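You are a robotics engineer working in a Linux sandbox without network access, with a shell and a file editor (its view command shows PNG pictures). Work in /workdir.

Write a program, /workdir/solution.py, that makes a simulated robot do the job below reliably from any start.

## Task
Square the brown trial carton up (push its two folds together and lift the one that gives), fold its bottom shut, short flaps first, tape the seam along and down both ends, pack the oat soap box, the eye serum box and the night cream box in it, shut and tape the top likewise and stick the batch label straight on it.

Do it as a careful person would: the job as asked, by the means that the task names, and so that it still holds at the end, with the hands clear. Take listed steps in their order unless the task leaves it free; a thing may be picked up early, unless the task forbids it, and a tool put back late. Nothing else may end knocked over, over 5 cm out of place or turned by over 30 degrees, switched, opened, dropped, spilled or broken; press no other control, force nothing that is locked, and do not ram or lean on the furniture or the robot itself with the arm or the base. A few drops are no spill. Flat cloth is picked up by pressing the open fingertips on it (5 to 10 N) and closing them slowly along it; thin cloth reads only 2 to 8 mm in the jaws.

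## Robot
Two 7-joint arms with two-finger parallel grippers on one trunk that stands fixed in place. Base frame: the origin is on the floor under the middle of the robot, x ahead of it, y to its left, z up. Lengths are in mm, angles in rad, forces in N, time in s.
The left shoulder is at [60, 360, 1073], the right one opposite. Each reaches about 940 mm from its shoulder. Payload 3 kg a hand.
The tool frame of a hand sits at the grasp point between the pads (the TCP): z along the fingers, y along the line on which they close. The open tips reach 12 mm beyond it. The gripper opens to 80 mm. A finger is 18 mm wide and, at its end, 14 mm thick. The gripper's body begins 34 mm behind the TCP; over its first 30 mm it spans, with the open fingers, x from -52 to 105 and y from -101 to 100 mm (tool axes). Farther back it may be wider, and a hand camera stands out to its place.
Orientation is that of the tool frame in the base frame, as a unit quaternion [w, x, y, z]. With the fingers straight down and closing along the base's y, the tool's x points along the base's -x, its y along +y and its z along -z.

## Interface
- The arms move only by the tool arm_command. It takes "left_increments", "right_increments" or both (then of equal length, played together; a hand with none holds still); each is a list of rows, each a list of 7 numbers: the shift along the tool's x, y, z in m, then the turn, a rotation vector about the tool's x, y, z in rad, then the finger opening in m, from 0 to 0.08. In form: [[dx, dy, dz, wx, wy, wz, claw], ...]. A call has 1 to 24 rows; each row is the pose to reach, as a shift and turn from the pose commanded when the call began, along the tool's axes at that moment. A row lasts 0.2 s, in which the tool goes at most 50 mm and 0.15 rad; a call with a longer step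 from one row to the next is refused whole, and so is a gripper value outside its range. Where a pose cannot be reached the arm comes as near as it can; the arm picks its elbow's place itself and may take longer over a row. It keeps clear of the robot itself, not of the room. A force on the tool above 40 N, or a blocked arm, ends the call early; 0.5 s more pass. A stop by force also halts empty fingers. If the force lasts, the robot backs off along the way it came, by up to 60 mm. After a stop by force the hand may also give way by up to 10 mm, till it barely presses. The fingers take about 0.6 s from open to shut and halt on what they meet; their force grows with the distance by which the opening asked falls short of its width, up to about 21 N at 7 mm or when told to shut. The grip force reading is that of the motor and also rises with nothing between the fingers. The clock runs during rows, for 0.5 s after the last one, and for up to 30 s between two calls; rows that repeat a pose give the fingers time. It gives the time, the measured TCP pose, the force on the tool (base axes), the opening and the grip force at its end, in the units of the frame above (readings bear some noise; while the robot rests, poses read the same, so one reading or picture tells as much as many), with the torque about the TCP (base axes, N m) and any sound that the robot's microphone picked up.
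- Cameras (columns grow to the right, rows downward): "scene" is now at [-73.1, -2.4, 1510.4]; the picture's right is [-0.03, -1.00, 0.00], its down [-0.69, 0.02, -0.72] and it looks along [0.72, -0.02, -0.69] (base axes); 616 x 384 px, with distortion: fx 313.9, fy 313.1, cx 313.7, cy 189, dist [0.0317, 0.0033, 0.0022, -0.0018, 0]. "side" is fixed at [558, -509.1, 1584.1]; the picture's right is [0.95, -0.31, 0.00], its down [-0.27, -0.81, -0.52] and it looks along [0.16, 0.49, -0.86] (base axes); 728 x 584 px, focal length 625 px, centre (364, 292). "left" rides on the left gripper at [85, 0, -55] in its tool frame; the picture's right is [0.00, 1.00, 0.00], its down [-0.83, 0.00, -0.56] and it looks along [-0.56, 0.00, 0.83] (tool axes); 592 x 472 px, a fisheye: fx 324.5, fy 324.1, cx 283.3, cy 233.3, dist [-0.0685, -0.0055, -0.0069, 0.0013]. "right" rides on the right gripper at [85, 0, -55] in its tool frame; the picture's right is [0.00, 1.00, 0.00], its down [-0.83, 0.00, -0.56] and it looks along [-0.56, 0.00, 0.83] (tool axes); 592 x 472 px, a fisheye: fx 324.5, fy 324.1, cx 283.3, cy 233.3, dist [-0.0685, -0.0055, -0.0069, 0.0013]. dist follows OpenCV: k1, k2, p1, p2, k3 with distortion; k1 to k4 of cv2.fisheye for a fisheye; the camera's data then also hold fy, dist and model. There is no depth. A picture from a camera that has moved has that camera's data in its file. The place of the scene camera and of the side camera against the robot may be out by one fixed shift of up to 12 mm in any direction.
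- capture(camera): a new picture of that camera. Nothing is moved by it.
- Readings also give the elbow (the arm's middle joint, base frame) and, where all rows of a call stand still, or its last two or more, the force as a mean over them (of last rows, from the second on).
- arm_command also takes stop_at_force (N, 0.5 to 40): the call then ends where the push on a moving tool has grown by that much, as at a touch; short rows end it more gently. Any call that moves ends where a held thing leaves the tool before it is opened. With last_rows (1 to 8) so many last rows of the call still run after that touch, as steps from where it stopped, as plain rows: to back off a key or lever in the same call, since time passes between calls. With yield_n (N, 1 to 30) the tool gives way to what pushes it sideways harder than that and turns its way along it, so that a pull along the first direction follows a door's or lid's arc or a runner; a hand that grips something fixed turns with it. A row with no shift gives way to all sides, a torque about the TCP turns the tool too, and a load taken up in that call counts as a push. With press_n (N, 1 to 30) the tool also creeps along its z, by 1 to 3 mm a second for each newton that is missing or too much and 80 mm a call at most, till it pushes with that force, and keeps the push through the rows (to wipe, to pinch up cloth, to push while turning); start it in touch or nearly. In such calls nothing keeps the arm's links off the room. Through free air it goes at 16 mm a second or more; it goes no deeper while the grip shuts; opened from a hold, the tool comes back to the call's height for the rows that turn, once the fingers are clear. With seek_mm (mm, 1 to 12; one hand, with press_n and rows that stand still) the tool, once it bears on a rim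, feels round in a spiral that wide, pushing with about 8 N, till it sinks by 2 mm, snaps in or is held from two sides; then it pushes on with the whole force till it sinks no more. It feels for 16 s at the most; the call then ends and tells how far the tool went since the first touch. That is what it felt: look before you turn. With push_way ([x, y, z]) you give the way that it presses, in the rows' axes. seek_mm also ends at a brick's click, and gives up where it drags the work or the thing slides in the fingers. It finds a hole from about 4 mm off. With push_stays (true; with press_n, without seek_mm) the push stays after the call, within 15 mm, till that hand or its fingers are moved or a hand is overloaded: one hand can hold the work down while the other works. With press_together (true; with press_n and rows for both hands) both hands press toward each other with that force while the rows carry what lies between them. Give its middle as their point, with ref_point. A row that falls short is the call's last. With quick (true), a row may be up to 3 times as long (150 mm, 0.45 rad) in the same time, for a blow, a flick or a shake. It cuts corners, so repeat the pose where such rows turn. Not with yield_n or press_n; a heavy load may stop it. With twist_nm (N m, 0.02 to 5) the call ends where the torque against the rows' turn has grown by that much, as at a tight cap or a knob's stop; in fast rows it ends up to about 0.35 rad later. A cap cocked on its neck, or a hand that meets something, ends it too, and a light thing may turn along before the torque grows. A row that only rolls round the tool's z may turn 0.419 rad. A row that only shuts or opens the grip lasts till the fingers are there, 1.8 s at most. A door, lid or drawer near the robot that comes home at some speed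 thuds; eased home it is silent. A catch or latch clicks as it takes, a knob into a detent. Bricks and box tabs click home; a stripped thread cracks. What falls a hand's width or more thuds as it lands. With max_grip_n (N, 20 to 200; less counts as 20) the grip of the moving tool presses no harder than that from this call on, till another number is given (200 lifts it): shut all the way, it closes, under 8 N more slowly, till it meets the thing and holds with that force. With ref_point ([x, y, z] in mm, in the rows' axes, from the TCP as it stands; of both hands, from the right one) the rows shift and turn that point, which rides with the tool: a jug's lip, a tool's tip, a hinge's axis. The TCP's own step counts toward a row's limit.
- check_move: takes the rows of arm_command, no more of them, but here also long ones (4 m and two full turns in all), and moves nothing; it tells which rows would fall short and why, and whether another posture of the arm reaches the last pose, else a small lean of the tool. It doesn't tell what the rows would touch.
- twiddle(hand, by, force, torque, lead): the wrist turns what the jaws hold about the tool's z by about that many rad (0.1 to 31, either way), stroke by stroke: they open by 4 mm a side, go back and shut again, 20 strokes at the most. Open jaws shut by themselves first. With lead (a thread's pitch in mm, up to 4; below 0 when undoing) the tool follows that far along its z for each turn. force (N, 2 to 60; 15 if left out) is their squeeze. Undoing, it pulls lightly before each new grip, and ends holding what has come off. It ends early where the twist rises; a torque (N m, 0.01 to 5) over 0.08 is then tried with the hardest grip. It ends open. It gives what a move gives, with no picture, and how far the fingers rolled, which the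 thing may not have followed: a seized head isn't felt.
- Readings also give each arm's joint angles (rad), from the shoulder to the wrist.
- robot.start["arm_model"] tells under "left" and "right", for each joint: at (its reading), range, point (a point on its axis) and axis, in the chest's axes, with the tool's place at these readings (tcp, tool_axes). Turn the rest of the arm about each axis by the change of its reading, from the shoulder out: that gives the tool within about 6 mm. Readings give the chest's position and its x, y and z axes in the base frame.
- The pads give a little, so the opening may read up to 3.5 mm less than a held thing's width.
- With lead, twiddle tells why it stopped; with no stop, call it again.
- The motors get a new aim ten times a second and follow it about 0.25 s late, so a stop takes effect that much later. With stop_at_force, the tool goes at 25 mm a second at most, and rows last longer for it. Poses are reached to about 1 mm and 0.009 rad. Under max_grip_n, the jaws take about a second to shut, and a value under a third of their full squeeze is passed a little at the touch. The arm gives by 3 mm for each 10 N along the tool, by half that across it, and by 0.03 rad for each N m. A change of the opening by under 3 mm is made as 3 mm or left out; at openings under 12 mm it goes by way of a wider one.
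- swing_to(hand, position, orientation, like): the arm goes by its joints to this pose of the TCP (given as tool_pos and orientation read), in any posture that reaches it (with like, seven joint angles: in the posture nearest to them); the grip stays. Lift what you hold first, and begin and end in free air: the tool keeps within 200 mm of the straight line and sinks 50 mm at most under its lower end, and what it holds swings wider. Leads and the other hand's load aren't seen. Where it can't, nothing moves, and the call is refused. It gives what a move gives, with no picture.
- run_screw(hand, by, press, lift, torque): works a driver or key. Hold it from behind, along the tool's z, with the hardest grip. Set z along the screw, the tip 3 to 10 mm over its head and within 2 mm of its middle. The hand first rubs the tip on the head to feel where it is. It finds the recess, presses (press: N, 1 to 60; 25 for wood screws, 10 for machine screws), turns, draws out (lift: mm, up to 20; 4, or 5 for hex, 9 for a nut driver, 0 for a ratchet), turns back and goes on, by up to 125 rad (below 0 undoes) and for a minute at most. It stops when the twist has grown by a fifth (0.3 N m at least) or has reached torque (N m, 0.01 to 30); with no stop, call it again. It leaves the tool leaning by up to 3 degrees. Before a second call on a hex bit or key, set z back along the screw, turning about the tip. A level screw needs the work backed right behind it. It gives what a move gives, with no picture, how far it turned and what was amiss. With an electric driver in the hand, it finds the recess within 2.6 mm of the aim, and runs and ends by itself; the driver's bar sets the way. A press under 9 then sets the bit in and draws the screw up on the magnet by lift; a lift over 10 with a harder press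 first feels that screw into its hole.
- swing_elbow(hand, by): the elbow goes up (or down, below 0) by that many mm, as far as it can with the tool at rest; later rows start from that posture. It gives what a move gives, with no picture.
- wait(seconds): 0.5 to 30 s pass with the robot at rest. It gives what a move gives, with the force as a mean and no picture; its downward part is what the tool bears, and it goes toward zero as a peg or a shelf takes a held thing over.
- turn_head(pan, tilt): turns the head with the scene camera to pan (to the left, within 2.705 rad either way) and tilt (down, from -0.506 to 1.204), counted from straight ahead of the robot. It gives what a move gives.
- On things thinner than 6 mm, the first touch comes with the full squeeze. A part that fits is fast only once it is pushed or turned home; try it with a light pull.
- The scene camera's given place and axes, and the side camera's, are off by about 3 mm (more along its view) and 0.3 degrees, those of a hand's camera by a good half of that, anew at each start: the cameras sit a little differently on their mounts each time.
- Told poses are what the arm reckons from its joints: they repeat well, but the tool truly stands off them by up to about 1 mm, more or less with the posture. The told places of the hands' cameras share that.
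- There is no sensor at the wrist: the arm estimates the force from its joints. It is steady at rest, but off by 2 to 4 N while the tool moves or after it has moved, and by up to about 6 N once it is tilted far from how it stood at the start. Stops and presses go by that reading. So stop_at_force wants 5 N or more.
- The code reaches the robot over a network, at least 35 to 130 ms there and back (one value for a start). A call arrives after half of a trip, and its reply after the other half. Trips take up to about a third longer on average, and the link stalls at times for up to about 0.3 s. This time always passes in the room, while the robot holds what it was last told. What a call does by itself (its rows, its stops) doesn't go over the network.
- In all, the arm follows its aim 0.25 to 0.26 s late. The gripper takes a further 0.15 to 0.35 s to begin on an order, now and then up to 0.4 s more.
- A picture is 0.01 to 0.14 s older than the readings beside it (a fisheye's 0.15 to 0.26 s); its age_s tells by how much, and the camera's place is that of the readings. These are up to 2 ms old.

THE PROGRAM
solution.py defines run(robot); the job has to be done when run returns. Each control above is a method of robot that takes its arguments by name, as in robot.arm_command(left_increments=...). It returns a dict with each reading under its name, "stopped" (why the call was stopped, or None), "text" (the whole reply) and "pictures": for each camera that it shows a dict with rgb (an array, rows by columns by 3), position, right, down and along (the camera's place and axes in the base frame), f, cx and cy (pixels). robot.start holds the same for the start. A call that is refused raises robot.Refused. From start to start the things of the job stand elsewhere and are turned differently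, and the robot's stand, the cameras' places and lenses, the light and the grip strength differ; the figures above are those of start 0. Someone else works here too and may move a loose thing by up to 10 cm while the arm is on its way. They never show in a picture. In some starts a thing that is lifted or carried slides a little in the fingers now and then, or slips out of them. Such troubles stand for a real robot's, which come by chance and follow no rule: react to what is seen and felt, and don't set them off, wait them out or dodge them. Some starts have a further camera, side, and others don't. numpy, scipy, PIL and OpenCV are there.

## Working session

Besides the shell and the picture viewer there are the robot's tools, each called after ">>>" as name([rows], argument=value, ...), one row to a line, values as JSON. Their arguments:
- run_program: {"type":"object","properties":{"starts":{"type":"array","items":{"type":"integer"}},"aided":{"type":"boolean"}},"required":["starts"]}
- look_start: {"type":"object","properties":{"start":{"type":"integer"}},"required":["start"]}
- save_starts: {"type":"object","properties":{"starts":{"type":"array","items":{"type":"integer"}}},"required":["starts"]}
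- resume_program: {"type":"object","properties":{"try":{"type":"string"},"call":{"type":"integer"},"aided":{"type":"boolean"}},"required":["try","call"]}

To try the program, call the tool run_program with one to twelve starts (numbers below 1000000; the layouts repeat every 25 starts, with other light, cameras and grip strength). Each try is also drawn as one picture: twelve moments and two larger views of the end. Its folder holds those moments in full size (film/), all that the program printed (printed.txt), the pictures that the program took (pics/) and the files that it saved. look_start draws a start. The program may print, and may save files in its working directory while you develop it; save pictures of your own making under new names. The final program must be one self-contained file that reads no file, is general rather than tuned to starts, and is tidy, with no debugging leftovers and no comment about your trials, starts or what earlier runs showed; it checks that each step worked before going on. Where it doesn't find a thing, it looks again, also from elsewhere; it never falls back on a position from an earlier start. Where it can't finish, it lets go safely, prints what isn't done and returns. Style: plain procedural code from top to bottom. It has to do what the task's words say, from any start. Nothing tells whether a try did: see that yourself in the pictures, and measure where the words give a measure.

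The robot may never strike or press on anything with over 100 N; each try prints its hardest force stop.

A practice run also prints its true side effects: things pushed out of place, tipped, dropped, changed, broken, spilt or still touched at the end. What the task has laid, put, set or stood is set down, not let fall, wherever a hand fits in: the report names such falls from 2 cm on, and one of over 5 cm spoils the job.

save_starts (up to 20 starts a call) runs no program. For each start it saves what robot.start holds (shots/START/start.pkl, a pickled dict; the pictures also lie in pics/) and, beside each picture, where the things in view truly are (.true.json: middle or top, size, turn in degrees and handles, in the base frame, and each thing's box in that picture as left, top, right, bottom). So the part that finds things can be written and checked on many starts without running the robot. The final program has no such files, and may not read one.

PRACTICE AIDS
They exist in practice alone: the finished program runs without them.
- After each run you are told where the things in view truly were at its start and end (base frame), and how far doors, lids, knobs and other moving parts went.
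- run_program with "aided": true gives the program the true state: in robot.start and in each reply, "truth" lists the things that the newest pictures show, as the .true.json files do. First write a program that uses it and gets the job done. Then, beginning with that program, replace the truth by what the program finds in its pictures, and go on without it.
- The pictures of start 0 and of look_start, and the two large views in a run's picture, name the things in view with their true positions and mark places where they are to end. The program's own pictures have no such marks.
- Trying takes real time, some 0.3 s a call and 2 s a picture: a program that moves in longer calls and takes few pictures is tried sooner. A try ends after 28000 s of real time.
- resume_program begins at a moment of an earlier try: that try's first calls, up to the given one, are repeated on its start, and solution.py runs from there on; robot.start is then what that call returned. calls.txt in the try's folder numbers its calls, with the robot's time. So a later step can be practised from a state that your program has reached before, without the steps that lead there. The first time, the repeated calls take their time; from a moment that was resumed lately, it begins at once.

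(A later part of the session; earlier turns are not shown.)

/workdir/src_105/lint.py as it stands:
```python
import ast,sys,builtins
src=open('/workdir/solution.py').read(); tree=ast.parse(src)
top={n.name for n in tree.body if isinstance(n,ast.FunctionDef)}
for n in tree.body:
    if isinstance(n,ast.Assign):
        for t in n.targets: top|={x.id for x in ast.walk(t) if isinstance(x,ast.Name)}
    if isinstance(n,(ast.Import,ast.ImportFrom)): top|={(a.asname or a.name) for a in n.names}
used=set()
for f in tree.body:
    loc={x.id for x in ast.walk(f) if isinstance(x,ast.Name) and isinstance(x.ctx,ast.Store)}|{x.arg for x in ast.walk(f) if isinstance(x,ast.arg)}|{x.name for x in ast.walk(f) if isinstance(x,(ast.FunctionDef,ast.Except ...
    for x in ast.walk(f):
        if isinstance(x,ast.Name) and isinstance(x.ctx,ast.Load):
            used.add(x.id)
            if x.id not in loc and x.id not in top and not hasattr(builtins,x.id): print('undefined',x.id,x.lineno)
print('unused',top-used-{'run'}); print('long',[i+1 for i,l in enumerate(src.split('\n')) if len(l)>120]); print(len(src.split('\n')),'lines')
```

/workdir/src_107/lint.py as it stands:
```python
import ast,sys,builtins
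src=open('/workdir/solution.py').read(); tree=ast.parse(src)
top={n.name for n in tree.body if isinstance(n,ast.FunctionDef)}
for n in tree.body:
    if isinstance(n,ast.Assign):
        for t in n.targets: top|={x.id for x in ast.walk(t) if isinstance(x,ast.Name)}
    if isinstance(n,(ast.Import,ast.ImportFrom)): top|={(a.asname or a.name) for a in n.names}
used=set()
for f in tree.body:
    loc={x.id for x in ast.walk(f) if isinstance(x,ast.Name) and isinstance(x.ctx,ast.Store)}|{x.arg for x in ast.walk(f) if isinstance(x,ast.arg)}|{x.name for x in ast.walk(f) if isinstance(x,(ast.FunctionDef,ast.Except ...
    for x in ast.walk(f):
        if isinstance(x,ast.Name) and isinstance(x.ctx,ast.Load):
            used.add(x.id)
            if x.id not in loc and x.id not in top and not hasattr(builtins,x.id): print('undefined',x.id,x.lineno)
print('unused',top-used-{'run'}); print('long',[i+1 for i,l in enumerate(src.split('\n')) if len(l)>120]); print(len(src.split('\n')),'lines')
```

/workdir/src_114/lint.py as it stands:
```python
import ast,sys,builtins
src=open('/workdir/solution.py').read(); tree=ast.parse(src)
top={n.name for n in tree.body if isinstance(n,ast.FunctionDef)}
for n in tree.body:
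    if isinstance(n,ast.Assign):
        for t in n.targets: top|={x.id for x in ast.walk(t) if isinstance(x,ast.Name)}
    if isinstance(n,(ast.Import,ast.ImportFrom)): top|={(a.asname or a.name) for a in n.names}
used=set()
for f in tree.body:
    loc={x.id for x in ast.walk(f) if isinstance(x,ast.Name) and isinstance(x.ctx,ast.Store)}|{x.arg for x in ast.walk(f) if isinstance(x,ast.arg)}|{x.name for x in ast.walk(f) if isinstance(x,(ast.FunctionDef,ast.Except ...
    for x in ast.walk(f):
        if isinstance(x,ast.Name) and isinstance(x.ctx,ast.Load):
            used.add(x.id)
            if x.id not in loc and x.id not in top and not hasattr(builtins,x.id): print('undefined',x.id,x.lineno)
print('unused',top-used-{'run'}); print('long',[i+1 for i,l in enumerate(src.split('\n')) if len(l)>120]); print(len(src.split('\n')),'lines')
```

```bash
cd /workdir/src; ./mk.py final && python3 lint.py; rm -rf ../src_127; cp -r ../src ../src_127; md5sum ../solution.py; grep -n -i -E 'DEV|truth|"side"|open\(' ../solution.py
```

```text
unused set()
long []
1922 lines
d85a09dc3ed56420e3618c49e2b09fbf  ../solution.py
968:def pop_open():
1044:        pop_open()
1219:def place_in_the_open(hinge):
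1824:    place_in_the_open(top - 1.5)
```

>>> run_program(starts=[528,707,711,712,713,714,715,716,717,718,719,720])

```text
start 528: the program ran to its end; ended at 1529 s after 657 calls; force stops 0; side effects: none; picture: runs/127_start528/film.png
truly, at the start (base frame, mm): oat soap box middle [664.0, -316.0, 745.0], turned 43.0 degrees; brown trial carton inside top [677.0, 139.0, 808.0], turned -88.0 degrees; eye serum box middle [795.0, -206.0, 747.0], turned 50.0 degrees; night cream box middle [769.0, -316.0, 750.0], turned -54.0 degrees; batch label middle [725.0, 349.0, 805.0], turned -87.0 degrees; brown trial carton left bottom flap middle [636.0, 173.0, 738.0], turned to 0.0 degrees (shut 90.0, open 0.0); brown trial carton front bottom flap middle [633.0, 137.0, 732.0], turned to 0.0 degrees (shut 90.0, open 0.0); brown trial carton left wall middle [721.0, 175.0, 738.0], turned to 2.0 degrees (shut 90.0, open 0.0); brown trial carton right bottom flap middle [642.0, -48.0, 734.0], turned to -0.0 degrees (shut 90.0, open 0.0); brown trial carton back bottom flap middle [637.0, -13.0, 741.0], turned to 0.0 degrees (shut 90.0, open 0.0); label feeder middle [751.0, 350.0, 767.0], turned -87.0 degrees; brown trial carton right wall middle [727.0, -45.0, 734.0], turned to 2.0 degrees (shut 90.0, open 0.0); brown trial carton back wall middle [726.0, -10.0, 741.0], turned to 178.0 degrees (shut 90.0, open 0.0); brown trial carton left top flap middle [806.0, 178.0, 738.0], turned to 0.0 degrees (shut 90.0, open 0.0); brown trial carton front top flap middle [811.0, 143.0, 732.0], turned to 0.0 degrees (shut 90.0, open 0.0); brown trial carton right top flap middle [812.0, -42.0, 734.0], turned to -0.0 degrees (shut 90.0, open 0.0)
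truly, at the end (base frame, mm): brown trial carton middle [783.0, 0.0, 782.0], turned -92.0 degrees; oat soap box middle [676.0, 0.0, 748.0], turned -179.0 degrees; brown trial carton inside top [706.0, 2.0, 738.0], turned -92.0 degrees; eye serum box middle [686.0, 0.0, 786.0], turned -180.0 degrees; night cream box middle [750.0, 1.0, 754.0], turned -90.0 degrees; batch label middle [676.0, 4.0, 835.0], turned 179.0 degrees; label feeder middle [751.0, 350.0, 767.0], turned -87.0 degrees
truly, parts that move: brown trial carton left bottom flap turns from 90 (shut) to 0 (open) degrees: 0 at the start, 0 to 151.1 on the way, 89.7 at the end; brown trial carton front bottom flap turns from 90 (shut) to 0 (open) degrees: 0 at the start, -75.6 to 90.3 on the way, 90 at the end; brown trial carton left wall turns from 90 (shut) to 0 (open) degrees: 2 at the start, 2 to 135 on the way, 88.5 at the end; brown trial carton right bottom flap turns from 90 (shut) to 0 (open) degrees: -0 at the start, -0 to 153.2 on the way, 89.7 at the end; brown trial carton back bottom flap turns from 90 (shut) to 0 (open) degrees: 0 at the start, -74.7 to 90.3 on the way, 90 at the end; brown trial carton right wall turns from 90 (shut) to 0 (open) degrees: 2 at the start, 2 to 135 on the way, 88.5 at the end; brown trial carton back wall turns from 90 (shut) to 0 (open) degrees: 178 at the start, 45 to 178 on the way, 91.5 at the end; brown trial carton left top flap turns from 90 (shut) to 0 (open) degrees: 0 at the start, 0 to 150.4 on the way, 89.9 at the end
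The carton is packed, taped and labelled.

start 707: the program ran to its end; ended at 1496 s after 666 calls; force stops 0; side effects: none; picture: runs/127_start707/film.png
truly, at the start (base frame, mm): brown trial carton middle [714.0, 209.0, 732.0], turned -89.0 degrees; oat soap box middle [626.0, -234.0, 745.0], turned -31.0 degrees; brown trial carton inside top [669.0, 208.0, 808.0], turned -89.0 degrees; eye serum box middle [840.0, -170.0, 747.0], turned -99.0 degrees; night cream box middle [629.0, -118.0, 750.0], turned -146.0 degrees; batch label middle [713.0, 453.0, 805.0], turned -94.0 degrees; brown trial carton right bottom flap middle [633.0, 22.0, 734.0], turned to -0.0 degrees (shut 90.0, open 0.0); brown trial carton left bottom flap middle [628.0, 242.0, 738.0], turned to 0.0 degrees (shut 90.0, open 0.0); brown trial carton back bottom flap middle [628.0, 57.0, 741.0], turned to 0.0 degrees (shut 90.0, open 0.0); brown trial carton front bottom flap middle [625.0, 207.0, 732.0], turned to 0.0 degrees (shut 90.0, open 0.0); brown trial carton back wall middle [717.0, 59.0, 741.0], turned to 178.0 degrees (shut 90.0, open 0.0); brown trial carton left wall middle [713.0, 244.0, 738.0], turned to 2.0 degrees (shut 90.0, open 0.0); label feeder middle [739.0, 451.0, 767.0], turned -94.0 degrees; brown trial carton back top flap middle [806.0, 61.0, 741.0], turned to 0.0 degrees (shut 90.0, open 0.0); brown trial carton left top flap middle [798.0, 246.0, 738.0], turned to 0.0 degrees (shut 90.0, open 0.0); brown trial carton front top flap middle [802.0, 211.0, 732.0], turned to 0.0 degrees (shut 90.0, open 0.0)
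truly, at the end (base frame, mm): brown trial carton middle [783.0, 0.0, 782.0], turned -91.0 degrees; oat soap box middle [674.0, 0.0, 748.0], turned -180.0 degrees; brown trial carton inside top [706.0, 1.0, 738.0], turned -91.0 degrees; eye serum box middle [685.0, 0.0, 786.0], turned 1.0 degrees; night cream box middle [749.0, 1.0, 753.0], turned -179.0 degrees; batch label middle [673.0, 3.0, 835.0], turned 180.0 degrees; label feeder middle [739.0, 451.0, 767.0], turned -94.0 degrees
truly, parts that move: brown trial carton right bottom flap turns from 90 (shut) to 0 (open) degrees: -0 at the start, -0 to 153 on the way, 89.7 at the end; brown trial carton left bottom flap turns from 90 (shut) to 0 (open) degrees: 0 at the start, 0 to 151.4 on the way, 89.7 at the end; brown trial carton back bottom flap turns from 90 (shut) to 0 (open) degrees: 0 at the start, -75.5 to 90.3 on the way, 90 at the end; brown trial carton front bottom flap turns from 90 (shut) to 0 (open) degrees: 0 at the start, -76.2 to 90.3 on the way, 90 at the end; brown trial carton back wall turns from 90 (shut) to 0 (open) degrees: 178 at the start, 45 to 178 on the way, 90.9 at the end; brown trial carton left wall turns from 90 (shut) to 0 (open) degrees: 2 at the start, 2 to 135 on the way, 89.1 at the end; brown trial carton back top flap turns from 90 (shut) to 0 (open) degrees: 0 at the start, -76.1 to 90.3 on the way, 90.2 at the end; brown trial carton left top flap turns from 90 (shut) to 0 (open) degrees: 0 at the start, 0 to 151.3 on the way, 89.9 at the end
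The carton is packed, taped and labelled.

start 711: the program ran to its end; ended at 263 s after 140 calls; force stops 0; side effects: none; picture: runs/127_start711/film.png
truly, at the start (base frame, mm): brown trial carton middle [735.0, 305.0, 732.0], turned -90.0 degrees; oat soap box middle [692.0, -212.0, 745.0], turned 38.0 degrees; brown trial carton inside top [690.0, 305.0, 808.0], turned -90.0 degrees; eye serum box middle [817.0, -70.0, 747.0], turned 119.0 degrees; night cream box middle [639.0, -77.0, 750.0], turned 87.0 degrees; batch label middle [675.0, 515.0, 805.0], turned -90.0 degrees; brown trial carton right bottom flap middle [650.0, 120.0, 734.0], turned to -0.0 degrees (shut 90.0, open 0.0); brown trial carton back bottom flap middle [646.0, 155.0, 741.0], turned to 0.0 degrees (shut 90.0, open 0.0); brown trial carton back wall middle [735.0, 155.0, 741.0], turned to 178.0 degrees (shut 90.0, open 0.0); brown trial carton left bottom flap middle [650.0, 340.0, 738.0], turned to 0.0 degrees (shut 90.0, open 0.0); brown trial carton front bottom flap middle [646.0, 305.0, 732.0], turned to 0.0 degrees (shut 90.0, open 0.0); brown trial carton back top flap middle [824.0, 155.0, 741.0], turned to 0.0 degrees (shut 90.0, open 0.0); label feeder middle [701.0, 515.0, 767.0], turned -90.0 degrees
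truly, at the end (base frame, mm): brown trial carton middle [735.0, 305.0, 732.0], turned -90.0 degrees; oat soap box middle [623.0, -294.0, 745.0], turned 7.0 degrees; brown trial carton inside top [690.0, 305.0, 808.0], turned -90.0 degrees; eye serum box middle [907.0, -68.0, 747.0], turned 117.0 degrees; night cream box middle [717.0, -294.0, 750.0], turned 6.0 degrees; batch label middle [675.0, 515.0, 805.0], turned -90.0 degrees; label feeder middle [701.0, 515.0, 767.0], turned -90.0 degrees; brown trial carton left bottom flap middle [650.0, 340.0, 738.0], turned to 0.0 degrees (shut 90.0, open 0.0); brown trial carton front bottom flap middle [646.0, 305.0, 732.0], turned to 0.0 degrees (shut 90.0, open 0.0); brown trial carton left wall middle [735.0, 340.0, 738.0], turned to 2.0 degrees (shut 90.0, open 0.0)
truly, parts that move: brown trial carton right bottom flap turns from 90 (shut) to 0 (open) degrees: -0 at the start, -0 to -0 on the way, -0 at the end; brown trial carton back bottom flap turns from 90 (shut) to 0 (open) degrees: 0 at the start, 0 to 0 on the way, 0 at the end; brown trial carton back wall turns from 90 (shut) to 0 (open) degrees: 178 at the start, 178 to 178 on the way, 178 at the end; brown trial carton left bottom flap turns from 90 (shut) to 0 (open) degrees: 0 at the start, 0 to 0 on the way, 0 at the end; brown trial carton front bottom flap turns from 90 (shut) to 0 (open) degrees: 0 at the start, 0 to 0 on the way, 0 at the end; brown trial carton back top flap turns from 90 (shut) to 0 (open) degrees: 0 at the start, 0 to 0 on the way, 0 at the end; brown trial carton left wall turns from 90 (shut) to 0 (open) degrees: 2 at the start, 2 to 2 on the way, 2 at the end; brown trial carton right wall turns from 90 (shut) to 0 (open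) degrees: 2 at the start, 2 to 2 on the way, 2 at the end
Stopped: a move was stopped (out of reach). Not done: set the boxes aside, square the carton, turn it bottom up, open out its bottom, fold the bottom shut, tape the bottom, slide the carton clear, turn it on its side, turn it upright, open out its top, pack the oat soap box, pack the night cream box, pack the eye serum box, fold the top shut, tape the top, slide the carton clear, lay the label on, press the label down, put the tape gun back, take the hands clear.

start 712: the program ran to its end; ended at 1508 s after 655 calls; force stops 0; side effects: none; picture: runs/127_start712/film.png
truly, at the start (base frame, mm): brown trial carton middle [723.0, 259.0, 732.0], turned -100.0 degrees; oat soap box middle [674.0, -72.0, 745.0], turned 146.0 degrees; brown trial carton inside top [679.0, 267.0, 808.0], turned -100.0 degrees; eye serum box middle [587.0, -73.0, 747.0], turned -93.0 degrees; night cream box middle [644.0, -243.0, 750.0], turned -134.0 degrees; batch label middle [757.0, 458.0, 805.0], turned -93.0 degrees; brown trial carton left bottom flap middle [645.0, 309.0, 738.0], turned to 0.0 degrees (shut 90.0, open 0.0); brown trial carton front bottom flap middle [635.0, 275.0, 732.0], turned to 0.0 degrees (shut 90.0, open 0.0); brown trial carton left wall middle [729.0, 294.0, 738.0], turned to 2.0 degrees (shut 90.0, open 0.0); brown trial carton back bottom flap middle [608.0, 128.0, 741.0], turned to 0.0 degrees (shut 90.0, open 0.0); brown trial carton right wall middle [689.0, 77.0, 734.0], turned to 2.0 degrees (shut 90.0, open 0.0); brown trial carton right bottom flap middle [606.0, 93.0, 734.0], turned to -0.0 degrees (shut 90.0, open 0.0); brown trial carton right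 top flap middle [773.0, 62.0, 734.0], turned to -0.0 degrees (shut 90.0, open 0.0); brown trial carton back wall middle [696.0, 112.0, 741.0], turned to 178.0 degrees (shut 90.0, open 0.0); label feeder middle [783.0, 456.0, 767.0], turned -93.0 degrees; brown trial carton back top flap middle [783.0, 96.0, 741.0], turned to 0.0 degrees (shut 90.0, open 0.0)
truly, at the end (base frame, mm): brown trial carton middle [785.0, 0.0, 782.0], turned -92.0 degrees; oat soap box middle [675.0, 0.0, 748.0], turned 180.0 degrees; eye serum box middle [687.0, -1.0, 786.0], turned 0.0 degrees; night cream box middle [753.0, -1.0, 753.0], turned -180.0 degrees; batch label middle [677.0, 4.0, 835.0], turned 179.0 degrees; label feeder middle [783.0, 456.0, 767.0], turned -93.0 degrees
truly, parts that move: brown trial carton left bottom flap turns from 90 (shut) to 0 (open) degrees: 0 at the start, 0 to 151.7 on the way, 89.7 at the end; brown trial carton front bottom flap turns from 90 (shut) to 0 (open) degrees: 0 at the start, -76.1 to 90.3 on the way, 90 at the end; brown trial carton left wall turns from 90 (shut) to 0 (open) degrees: 2 at the start, 2 to 135 on the way, 88.5 at the end; brown trial carton back bottom flap turns from 90 (shut) to 0 (open) degrees: 0 at the start, -74.9 to 90.3 on the way, 90 at the end; brown trial carton right wall turns from 90 (shut) to 0 (open) degrees: 2 at the start, 2 to 135 on the way, 88.5 at the end; brown trial carton right bottom flap turns from 90 (shut) to 0 (open) degrees: -0 at the start, -0 to 151.8 on the way, 89.7 at the end; brown trial carton right top flap turns from 90 (shut) to 0 (open) degrees: -0 at the start, -0 to 152.6 on the way, 89.9 at the end; brown trial carton back wall turns from 90 (shut) to 0 (open) degrees: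 178 at the start, 45 to 178 on the way, 91.5 at the end
The carton is packed, taped and labelled.

start 713: the program ran to its end; ended at 1555 s after 675 calls; force stops 0; side effects: none; picture: runs/127_start713/film.png
truly, at the start (base frame, mm): brown trial carton middle [765.0, 289.0, 732.0], turned -98.0 degrees; oat soap box middle [745.0, -103.0, 745.0], turned 95.0 degrees; brown trial carton inside top [721.0, 295.0, 808.0], turned -98.0 degrees; eye serum box middle [662.0, -113.0, 747.0], turned -67.0 degrees; night cream box middle [671.0, -236.0, 750.0], turned 131.0 degrees; batch label middle [747.0, 501.0, 805.0], turned -80.0 degrees; brown trial carton front bottom flap middle [677.0, 301.0, 732.0], turned to 0.0 degrees (shut 90.0, open 0.0); brown trial carton left bottom flap middle [686.0, 335.0, 738.0], turned to 0.0 degrees (shut 90.0, open 0.0); brown trial carton back bottom flap middle [656.0, 153.0, 741.0], turned to 0.0 degrees (shut 90.0, open 0.0); brown trial carton right bottom flap middle [655.0, 117.0, 734.0], turned to -0.0 degrees (shut 90.0, open 0.0); brown trial carton left wall middle [770.0, 323.0, 738.0], turned to 2.0 degrees (shut 90.0, open 0.0); brown trial carton back wall middle [744.0, 140.0, 741.0], turned to 178.0 degrees (shut 90.0, open 0.0); brown trial carton right wall middle [739.0, 105.0, 734.0], turned to 2.0 degrees (shut 90.0, open 0.0)
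truly, at the end (base frame, mm): brown trial carton middle [785.0, 33.0, 782.0], turned -92.0 degrees; oat soap box middle [677.0, 34.0, 748.0], turned -180.0 degrees; brown trial carton inside top [708.0, 37.0, 738.0], turned -92.0 degrees; eye serum box middle [689.0, 34.0, 786.0], turned -180.0 degrees; night cream box middle [752.0, 34.0, 754.0], turned 90.0 degrees; batch label middle [676.0, 40.0, 835.0], turned 179.0 degrees; label feeder middle [772.0, 505.0, 767.0], turned -80.0 degrees
truly, parts that move: brown trial carton front bottom flap turns from 90 (shut) to 0 (open) degrees: 0 at the start, -76 to 90.3 on the way, 90 at the end; brown trial carton left bottom flap turns from 90 (shut) to 0 (open) degrees: 0 at the start, 0 to 150 on the way, 89.7 at the end; brown trial carton back bottom flap turns from 90 (shut) to 0 (open) degrees: 0 at the start, -74.2 to 90.3 on the way, 90 at the end; brown trial carton right bottom flap turns from 90 (shut) to 0 (open) degrees: -0 at the start, -0 to 153.4 on the way, 89.7 at the end; brown trial carton left wall turns from 90 (shut) to 0 (open) degrees: 2 at the start, 2 to 135 on the way, 87.6 at the end; brown trial carton back wall turns from 90 (shut) to 0 (open) degrees: 178 at the start, 45 to 178 on the way, 92.4 at the end; brown trial carton right wall turns from 90 (shut) to 0 (open) degrees: 2 at the start, 2 to 135 on the way, 87.6 at the end; brown trial carton right top flap turns from 90 (shut) to 0 (open) degrees: -0 at the start, -0 to 150.2 on the way, 89.9 at the end
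The carton is packed, taped and labelled.

start 714: the program ran to its end; ended at 1247 s after 532 calls; force stops 0; side effects: none; picture: runs/127_start714/film.png
truly, at the start (base frame, mm): oat soap box middle [766.0, -399.0, 745.0], turned -45.0 degrees; brown trial carton inside top [655.0, 87.0, 808.0], turned -84.0 degrees; eye serum box middle [888.0, -243.0, 747.0], turned 36.0 degrees; night cream box middle [671.0, -263.0, 750.0], turned -152.0 degrees; batch label middle [713.0, 311.0, 805.0], turned -93.0 degrees; brown trial carton left bottom flap middle [611.0, 118.0, 738.0], turned to 0.0 degrees (shut 90.0, open 0.0); brown trial carton front bottom flap middle [611.0, 83.0, 732.0], turned to 0.0 degrees (shut 90.0, open 0.0); brown trial carton left wall middle [696.0, 127.0, 738.0], turned to 2.0 degrees (shut 90.0, open 0.0); label feeder middle [739.0, 310.0, 767.0], turned -93.0 degrees; brown trial carton right bottom flap middle [634.0, -101.0, 734.0], turned to -0.0 degrees (shut 90.0, open 0.0); brown trial carton back bottom flap middle [627.0, -66.0, 741.0], turned to 0.0 degrees (shut 90.0, open 0.0); brown trial carton left top flap middle [780.0, 136.0, 738.0], turned to 0.0 degrees (shut 90.0, open 0.0); brown trial carton front top flap middle [788.0, 101.0, 732.0], turned to 0.0 degrees (shut 90.0, open 0.0); brown trial carton right wall middle [719.0, -92.0, 734.0], turned to 2.0 degrees (shut 90.0, open 0.0); brown trial carton back wall middle [715.0, -57.0, 741.0], turned to 178.0 degrees (shut 90.0, open 0.0); brown trial carton back top flap middle [803.0, -48.0, 741.0], turned to 0.0 degrees (shut 90.0, open 0.0)
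truly, at the end (base frame, mm): brown trial carton middle [747.0, -2.0, 782.0], turned -141.0 degrees; oat soap box middle [675.0, 81.0, 749.0], turned 131.0 degrees; brown trial carton inside top [699.0, 58.0, 738.0], turned -141.0 degrees; eye serum box middle [957.0, -473.0, 747.0], turned -8.0 degrees; night cream box middle [725.0, 22.0, 754.0], turned 131.0 degrees; batch label middle [713.0, 311.0, 805.0], turned -93.0 degrees; brown trial carton back top flap middle [631.0, 134.0, 862.0], turned to -40.3 degrees (shut 90.0, open 0.0); label feeder middle [739.0, 310.0, 767.0], turned -93.0 degrees
truly, parts that move: brown trial carton left bottom flap turns from 90 (shut) to 0 (open) degrees: 0 at the start, 0 to 150.6 on the way, 89.9 at the end; brown trial carton front bottom flap turns from 90 (shut) to 0 (open) degrees: 0 at the start, -76.2 to 90.3 on the way, 90.2 at the end; brown trial carton left wall turns from 90 (shut) to 0 (open) degrees: 2 at the start, 2 to 135 on the way, 88.3 at the end; brown trial carton right bottom flap turns from 90 (shut) to 0 (open) degrees: -0 at the start, -0 to 155.3 on the way, 89.9 at the end; brown trial carton back bottom flap turns from 90 (shut) to 0 (open) degrees: 0 at the start, -74.5 to 90.4 on the way, 90.2 at the end; brown trial carton left top flap turns from 90 (shut) to 0 (open) degrees: 0 at the start, 0 to 0 on the way, 0 at the end; brown trial carton front top flap turns from 90 (shut) to 0 (open) degrees: 0 at the start, -74 to 0.9 on the way, -39.7 at the end; brown trial carton right wall turns from 90 (shut) to 0 (open) degrees: 2 at the start, 2 to 135 on the way, 88.3 at the end
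Stopped: a move was stopped (out of reach). Not done: pack the eye serum box, fold the top shut, tape the top, slide the carton clear, lay the label on, press the label down, put the tape gun back, take the hands clear.

start 715: the program ran to its end; ended at 1620 s after 703 calls; force stops 0; side effects: none; picture: runs/127_start715/film.png
truly, at the start (base frame, mm): oat soap box middle [674.0, -360.0, 745.0], turned 79.0 degrees; brown trial carton inside top [690.0, 105.0, 808.0], turned -90.0 degrees; eye serum box middle [793.0, -276.0, 747.0], turned 153.0 degrees; night cream box middle [590.0, -219.0, 750.0], turned -57.0 degrees; batch label middle [675.0, 315.0, 805.0], turned -90.0 degrees; label feeder middle [701.0, 315.0, 767.0], turned -90.0 degrees; brown trial carton left bottom flap middle [650.0, 140.0, 738.0], turned to 0.0 degrees (shut 90.0, open 0.0); brown trial carton front bottom flap middle [646.0, 105.0, 732.0], turned to 0.0 degrees (shut 90.0, open 0.0); brown trial carton left wall middle [735.0, 140.0, 738.0], turned to 2.0 degrees (shut 90.0, open 0.0); brown trial carton left top flap middle [820.0, 140.0, 738.0], turned to 0.0 degrees (shut 90.0, open 0.0); brown trial carton right bottom flap middle [650.0, -80.0, 734.0], turned to -0.0 degrees (shut 90.0, open 0.0); brown trial carton front top flap middle [824.0, 105.0, 732.0], turned to 0.0 degrees (shut 90.0, open 0.0); brown trial carton back bottom flap middle [646.0, -45.0, 741.0], turned to 0.0 degrees (shut 90.0, open 0.0); brown trial carton right wall middle [735.0, -80.0, 734.0], turned to 2.0 degrees (shut 90.0, open 0.0); blue tape gun middle [764.0, 469.0, 759.0], turned 10.0 degrees; brown trial carton back wall middle [735.0, -45.0, 741.0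], turned to 178.0 degrees (shut 90.0, open 0.0)
truly, at the end (base frame, mm): brown trial carton middle [784.0, -25.0, 782.0], turned -92.0 degrees; oat soap box middle [677.0, -24.0, 748.0], turned 179.0 degrees; brown trial carton inside top [707.0, -23.0, 738.0], turned -92.0 degrees; eye serum box middle [688.0, -25.0, 786.0], turned 0.0 degrees; night cream box middle [750.0, -26.0, 753.0], turned -91.0 degrees; batch label middle [673.0, -23.0, 835.0], turned 179.0 degrees; label feeder middle [701.0, 315.0, 767.0], turned -90.0 degrees; blue tape gun middle [762.0, 478.0, 759.0], turned 11.0 degrees
truly, parts that move: brown trial carton left bottom flap turns from 90 (shut) to 0 (open) degrees: 0 at the start, 0 to 151.2 on the way, 89.7 at the end; brown trial carton front bottom flap turns from 90 (shut) to 0 (open) degrees: 0 at the start, -76.2 to 90.3 on the way, 90 at the end; brown trial carton left wall turns from 90 (shut) to 0 (open) degrees: 2 at the start, 2 to 135 on the way, 88.4 at the end; brown trial carton left top flap turns from 90 (shut) to 0 (open) degrees: 0 at the start, 0 to 148.7 on the way, 89.9 at the end; brown trial carton right bottom flap turns from 90 (shut) to 0 (open) degrees: -0 at the start, -0 to 152.9 on the way, 89.7 at the end; brown trial carton front top flap turns from 90 (shut) to 0 (open) degrees: 0 at the start, -74.4 to 90.3 on the way, 90.2 at the end; brown trial carton back bottom flap turns from 90 (shut) to 0 (open) degrees: 0 at the start, -75.2 to 90.3 on the way, 90 at the end; brown trial carton right wall turns from 90 (shut) to 0 (open) degrees: 2 at the start, 2 to 135 on the way, 88.4 at the end
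The carton is packed, taped and labelled.

start 716: the program ran to its end; ended at 1495 s after 669 calls; force stops 0; side effects: none; picture: runs/127_start716/film.png
truly, at the start (base frame, mm): oat soap box middle [608.0, -355.0, 745.0], turned 178.0 degrees; brown trial carton inside top [690.0, 155.0, 808.0], turned -90.0 degrees; eye serum box middle [777.0, -164.0, 747.0], turned -48.0 degrees; night cream box middle [655.0, -265.0, 750.0], turned -57.0 degrees; batch label middle [675.0, 365.0, 805.0], turned -90.0 degrees; brown trial carton left bottom flap middle [650.0, 190.0, 738.0], turned to 0.0 degrees (shut 90.0, open 0.0); brown trial carton front bottom flap middle [646.0, 155.0, 732.0], turned to 0.0 degrees (shut 90.0, open 0.0); label feeder middle [701.0, 365.0, 767.0], turned -90.0 degrees; brown trial carton right bottom flap middle [650.0, -30.0, 734.0], turned to -0.0 degrees (shut 90.0, open 0.0); brown trial carton left wall middle [735.0, 190.0, 738.0], turned to 2.0 degrees (shut 90.0, open 0.0); brown trial carton back bottom flap middle [646.0, 5.0, 741.0], turned to 0.0 degrees (shut 90.0, open 0.0); brown trial carton back wall middle [735.0, 5.0, 741.0], turned to 178.0 degrees (shut 90.0, open 0.0); brown trial carton left top flap middle [820.0, 190.0, 738.0], turned to 0.0 degrees (shut 90.0, open 0.0); brown trial carton front top flap middle [824.0, 155.0, 732.0], turned to 0.0 degrees (shut 90.0, open 0.0); brown trial carton back top flap middle [824.0, 5.0, 741.0], turned to 0.0 degrees (shut 90.0, open 0.0)
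truly, at the end (base frame, mm): brown trial carton middle [784.0, 0.0, 782.0], turned -91.0 degrees; oat soap box middle [674.0, 0.0, 748.0], turned 0.0 degrees; brown trial carton inside top [707.0, 2.0, 738.0], turned -91.0 degrees; eye serum box middle [685.0, 0.0, 786.0], turned 0.0 degrees; night cream box middle [753.0, 0.0, 753.0], turned -90.0 degrees; batch label middle [674.0, 3.0, 835.0], turned 179.0 degrees; label feeder middle [701.0, 365.0, 767.0], turned -90.0 degrees; blue tape gun middle [762.0, 527.0, 759.0], turned 11.0 degrees
truly, parts that move: brown trial carton left bottom flap turns from 90 (shut) to 0 (open) degrees: 0 at the start, 0 to 150.5 on the way, 89.7 at the end; brown trial carton front bottom flap turns from 90 (shut) to 0 (open) degrees: 0 at the start, -76.7 to 90.3 on the way, 90 at the end; brown trial carton right bottom flap turns from 90 (shut) to 0 (open) degrees: -0 at the start, -0 to 152.4 on the way, 89.7 at the end; brown trial carton left wall turns from 90 (shut) to 0 (open) degrees: 2 at the start, 2 to 135 on the way, 89 at the end; brown trial carton back bottom flap turns from 90 (shut) to 0 (open) degrees: 0 at the start, -75.3 to 90.3 on the way, 90 at the end; brown trial carton back wall turns from 90 (shut) to 0 (open) degrees: 178 at the start, 45 to 178 on the way, 91 at the end; brown trial carton left top flap turns from 90 (shut) to 0 (open) degrees: 0 at the start, 0 to 148.3 on the way, 89.9 at the end; brown trial carton front top flap turns from 90 (shut) to 0 (open) degrees: 0 at the start, -74.4 to 90.3 on the way, 90.2 at the end
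The carton is packed, taped and labelled.

start 717: the program ran to its end; ended at 1474 s after 662 calls; force stops 0; side effects: none; picture: runs/127_start717/film.png
truly, at the start (base frame, mm): brown trial carton middle [721.0, 196.0, 732.0], turned -95.0 degrees; oat soap box middle [672.0, -334.0, 745.0], turned -108.0 degrees; brown trial carton inside top [677.0, 201.0, 808.0], turned -95.0 degrees; eye serum box middle [762.0, -128.0, 747.0], turned 15.0 degrees; night cream box middle [761.0, -213.0, 750.0], turned 150.0 degrees; batch label middle [685.0, 405.0, 805.0], turned -96.0 degrees; brown trial carton left bottom flap middle [640.0, 239.0, 738.0], turned to 0.0 degrees (shut 90.0, open 0.0); brown trial carton front bottom flap middle [633.0, 205.0, 732.0], turned to 0.0 degrees (shut 90.0, open 0.0); brown trial carton left wall middle [725.0, 231.0, 738.0], turned to 2.0 degrees (shut 90.0, open 0.0); label feeder middle [711.0, 403.0, 767.0], turned -96.0 degrees; brown trial carton back bottom flap middle [619.0, 56.0, 741.0], turned to 0.0 degrees (shut 90.0, open 0.0); brown trial carton left top flap middle [809.0, 223.0, 738.0], turned to 0.0 degrees (shut 90.0, open 0.0); brown trial carton back wall middle [707.0, 47.0, 741.0], turned to 178.0 degrees (shut 90.0, open 0.0); brown trial carton right bottom flap middle [619.0, 20.0, 734.0], turned to -0.0 degrees (shut 90.0, open 0.0); brown trial carton front top flap middle [810.0, 188.0, 732.0], turned to 0.0 degrees (shut 90.0, open 0.0); brown trial carton right wall middle [704.0, 12.0, 734.0], turned to 2.0 degrees (shut 90.0, open 0.0)
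truly, at the end (base frame, mm): brown trial carton middle [783.0, 0.0, 782.0], turned -92.0 degrees; oat soap box middle [674.0, 1.0, 748.0], turned -1.0 degrees; brown trial carton inside top [706.0, 3.0, 738.0], turned -92.0 degrees; eye serum box middle [686.0, 1.0, 786.0], turned 180.0 degrees; night cream box middle [751.0, 0.0, 753.0], turned 89.0 degrees; batch label middle [676.0, 4.0, 835.0], turned 178.0 degrees; label feeder middle [711.0, 403.0, 767.0], turned -96.0 degrees; blue tape gun middle [763.0, 577.0, 759.0], turned 10.0 degrees
truly, parts that move: brown trial carton left bottom flap turns from 90 (shut) to 0 (open) degrees: 0 at the start, 0 to 153.3 on the way, 89.7 at the end; brown trial carton front bottom flap turns from 90 (shut) to 0 (open) degrees: 0 at the start, -76.6 to 90.3 on the way, 90 at the end; brown trial carton left wall turns from 90 (shut) to 0 (open) degrees: 2 at the start, 2 to 135 on the way, 87.9 at the end; brown trial carton back bottom flap turns from 90 (shut) to 0 (open) degrees: 0 at the start, -75.7 to 90.3 on the way, 90 at the end; brown trial carton left top flap turns from 90 (shut) to 0 (open) degrees: 0 at the start, 0 to 150.6 on the way, 90 at the end; brown trial carton back wall turns from 90 (shut) to 0 (open) degrees: 178 at the start, 45 to 178 on the way, 92.1 at the end; brown trial carton right bottom flap turns from 90 (shut) to 0 (open) degrees: -0 at the start, -0 to 151.3 on the way, 89.7 at the end; brown trial carton front top flap turns from 90 (shut) to 0 (open) degrees: 0 at the start, -75.4 to 90.3 on the way, 90.3 at the end
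The carton is packed, taped and labelled.

start 718: the program ran to its end; ended at 1688 s after 731 calls; force stops 0; side effects: none; picture: runs/127_start718/film.png
truly, at the start (base frame, mm): brown trial carton middle [735.0, 255.0, 732.0], turned -90.0 degrees; oat soap box middle [668.0, -141.0, 745.0], turned 93.0 degrees; brown trial carton inside top [690.0, 255.0, 808.0], turned -90.0 degrees; eye serum box middle [698.0, -275.0, 747.0], turned -57.0 degrees; night cream box middle [583.0, -252.0, 750.0], turned 109.0 degrees; batch label middle [675.0, 465.0, 805.0], turned -90.0 degrees; brown trial carton left bottom flap middle [650.0, 290.0, 738.0], turned to 0.0 degrees (shut 90.0, open 0.0); brown trial carton front bottom flap middle [646.0, 255.0, 732.0], turned to 0.0 degrees (shut 90.0, open 0.0); brown trial carton back bottom flap middle [646.0, 105.0, 741.0], turned to 0.0 degrees (shut 90.0, open 0.0); label feeder middle [701.0, 465.0, 767.0], turned -90.0 degrees; brown trial carton left wall middle [735.0, 290.0, 738.0], turned to 2.0 degrees (shut 90.0, open 0.0); brown trial carton back wall middle [735.0, 105.0, 741.0], turned to 178.0 degrees (shut 90.0, open 0.0); brown trial carton left top flap middle [820.0, 290.0, 738.0], turned to 0.0 degrees (shut 90.0, open 0.0); brown trial carton front top flap middle [824.0, 255.0, 732.0], turned to 0.0 degrees (shut 90.0, open 0.0)
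truly, at the end (base frame, mm): brown trial carton middle [784.0, -1.0, 782.0], turned -91.0 degrees; oat soap box middle [677.0, -1.0, 748.0], turned -180.0 degrees; brown trial carton inside top [707.0, 1.0, 738.0], turned -91.0 degrees; eye serum box middle [688.0, 0.0, 786.0], turned -180.0 degrees; night cream box middle [750.0, 0.0, 753.0], turned 90.0 degrees; batch label middle [674.0, 1.0, 835.0], turned 180.0 degrees; label feeder middle [701.0, 465.0, 767.0], turned -90.0 degrees
truly, parts that move: brown trial carton left bottom flap turns from 90 (shut) to 0 (open) degrees: 0 at the start, 0 to 151.5 on the way, 89.7 at the end; brown trial carton front bottom flap turns from 90 (shut) to 0 (open) degrees: 0 at the start, -75.9 to 90.3 on the way, 90 at the end; brown trial carton back bottom flap turns from 90 (shut) to 0 (open) degrees: 0 at the start, -75.6 to 90.3 on the way, 90 at the end; brown trial carton left wall turns from 90 (shut) to 0 (open) degrees: 2 at the start, 2 to 135 on the way, 88.6 at the end; brown trial carton back wall turns from 90 (shut) to 0 (open) degrees: 178 at the start, 45 to 178 on the way, 91.4 at the end; brown trial carton left top flap turns from 90 (shut) to 0 (open) degrees: 0 at the start, 0 to 149.6 on the way, 89.9 at the end; brown trial carton front top flap turns from 90 (shut) to 0 (open) degrees: 0 at the start, -75 to 90.3 on the way, 90.3 at the end; brown trial carton back top flap turns from 90 (shut) to 0 (open) degrees: 0 at the start, -75 to 90.3 on the way, 90.2 at the end
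The carton is packed, taped and labelled.

start 719: the program ran to its end; ended at 1659 s after 711 calls; force stops 0; side effects: none; picture: runs/127_start719/film.png
truly, at the start (base frame, mm): brown trial carton middle [727.0, 301.0, 732.0], turned -80.0 degrees; oat soap box middle [643.0, -246.0, 745.0], turned -155.0 degrees; brown trial carton inside top [683.0, 293.0, 808.0], turned -80.0 degrees; eye serum box middle [791.0, -21.0, 747.0], turned -38.0 degrees; night cream box middle [616.0, -84.0, 750.0], turned -18.0 degrees; batch label middle [679.0, 500.0, 805.0], turned -89.0 degrees; brown trial carton left bottom flap middle [637.0, 320.0, 738.0], turned to 0.0 degrees (shut 90.0, open 0.0); brown trial carton front bottom flap middle [639.0, 285.0, 732.0], turned to 0.0 degrees (shut 90.0, open 0.0); brown trial carton right bottom flap middle [677.0, 104.0, 734.0], turned to -0.0 degrees (shut 90.0, open 0.0); brown trial carton back bottom flap middle [666.0, 137.0, 741.0], turned to 0.0 degrees (shut 90.0, open 0.0); label feeder middle [705.0, 501.0, 767.0], turned -89.0 degrees; brown trial carton left wall middle [720.0, 335.0, 738.0], turned to 2.0 degrees (shut 90.0, open 0.0)
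truly, at the end (base frame, mm): brown trial carton middle [784.0, 27.0, 782.0], turned -91.0 degrees; oat soap box middle [676.0, 27.0, 748.0], turned -1.0 degrees; brown trial carton inside top [707.0, 29.0, 738.0], turned -91.0 degrees; eye serum box middle [687.0, 27.0, 786.0], turned -180.0 degrees; night cream box middle [750.0, 26.0, 753.0], turned -90.0 degrees; batch label middle [675.0, 30.0, 835.0], turned 179.0 degrees; label feeder middle [705.0, 501.0, 767.0], turned -89.0 degrees
truly, parts that move: brown trial carton left bottom flap turns from 90 (shut) to 0 (open) degrees: 0 at the start, 0 to 150.5 on the way, 89.7 at the end; brown trial carton front bottom flap turns from 90 (shut) to 0 (open) degrees: 0 at the start, -75.6 to 90.3 on the way, 90 at the end; brown trial carton right bottom flap turns from 90 (shut) to 0 (open) degrees: -0 at the start, -0 to 152.6 on the way, 89.7 at the end; brown trial carton back bottom flap turns from 90 (shut) to 0 (open) degrees: 0 at the start, -75 to 90.3 on the way, 90 at the end; brown trial carton left wall turns from 90 (shut) to 0 (open) degrees: 2 at the start, 2 to 135 on the way, 88.8 at the end; brown trial carton right wall turns from 90 (shut) to 0 (open) degrees: 2 at the start, 2 to 135 on the way, 88.8 at the end; brown trial carton back wall turns from 90 (shut) to 0 (open) degrees: 178 at the start, 45 to 178 on the way, 91.2 at the end; brown trial carton right top flap turns from 90 (shut) to 0 (open) degrees: -0 at the start, -0 to 151.7 on the way, 89.9 at the end
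The carton is packed, taped and labelled.

start 720: the program ran to its end; ended at 1591 s after 687 calls; force stops 0; side effects: none; picture: runs/127_start720/film.png
truly, at the start (base frame, mm): brown trial carton middle [655.0, 301.0, 732.0], turned -81.0 degrees; oat soap box middle [682.0, -10.0, 745.0], turned -157.0 degrees; brown trial carton inside top [611.0, 294.0, 808.0], turned -81.0 degrees; eye serum box middle [864.0, -2.0, 747.0], turned -134.0 degrees; night cream box middle [713.0, -260.0, 750.0], turned -39.0 degrees; batch label middle [652.0, 507.0, 805.0], turned -88.0 degrees; brown trial carton left bottom flap middle [565.0, 323.0, 738.0], turned to 0.0 degrees (shut 90.0, open 0.0); brown trial carton front bottom flap middle [567.0, 288.0, 732.0], turned to 0.0 degrees (shut 90.0, open 0.0); label feeder middle [678.0, 508.0, 767.0], turned -88.0 degrees; brown trial carton left wall middle [649.0, 336.0, 738.0], turned to 2.0 degrees (shut 90.0, open 0.0); brown trial carton left top flap middle [733.0, 348.0, 738.0], turned to 0.0 degrees (shut 90.0, open 0.0); brown trial carton front top flap middle [742.0, 314.0, 732.0], turned to 0.0 degrees (shut 90.0, open 0.0); brown trial carton right bottom flap middle [598.0, 105.0, 734.0], turned to -0.0 degrees (shut 90.0, open 0.0); brown trial carton back bottom flap middle [589.0, 139.0, 741.0], turned to 0.0 degrees (shut 90.0, open 0.0); brown trial carton right wall middle [682.0, 118.0, 734.0], turned to 2.0 degrees (shut 90.0, open 0.0); brown trial carton back wall middle [677.0, 153.0, 741.0], turned to 178.0 degrees (shut 90.0, open 0.0)
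truly, at the end (base frame, mm): brown trial carton middle [783.0, 21.0, 782.0], turned -91.0 degrees; oat soap box middle [674.0, 21.0, 748.0], turned 0.0 degrees; brown trial carton inside top [706.0, 22.0, 738.0], turned -91.0 degrees; eye serum box middle [686.0, 21.0, 786.0], turned 0.0 degrees; night cream box middle [750.0, 21.0, 753.0], turned -90.0 degrees; batch label middle [673.0, 24.0, 835.0], turned 179.0 degrees; label feeder middle [678.0, 508.0, 767.0], turned -88.0 degrees
truly, parts that move: brown trial carton left bottom flap turns from 90 (shut) to 0 (open) degrees: 0 at the start, 0 to 147.9 on the way, 89.7 at the end; brown trial carton front bottom flap turns from 90 (shut) to 0 (open) degrees: 0 at the start, -76.4 to 90.4 on the way, 90 at the end; brown trial carton left wall turns from 90 (shut) to 0 (open) degrees: 2 at the start, 2 to 135 on the way, 88.7 at the end; brown trial carton left top flap turns from 90 (shut) to 0 (open) degrees: 0 at the start, 0 to 148.7 on the way, 89.9 at the end; brown trial carton front top flap turns from 90 (shut) to 0 (open) degrees: 0 at the start, -74.2 to 90.3 on the way, 90.2 at the end; brown trial carton right bottom flap turns from 90 (shut) to 0 (open) degrees: -0 at the start, -0 to 154.3 on the way, 89.7 at the end; brown trial carton back bottom flap turns from 90 (shut) to 0 (open) degrees: 0 at the start, -74.7 to 90.3 on the way, 90 at the end; brown trial carton right wall turns from 90 (shut) to 0 (open) degrees: 2 at the start, 2 to 92.4 on the way, 88.7 at the end
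The carton is packed, taped and labelled.
```

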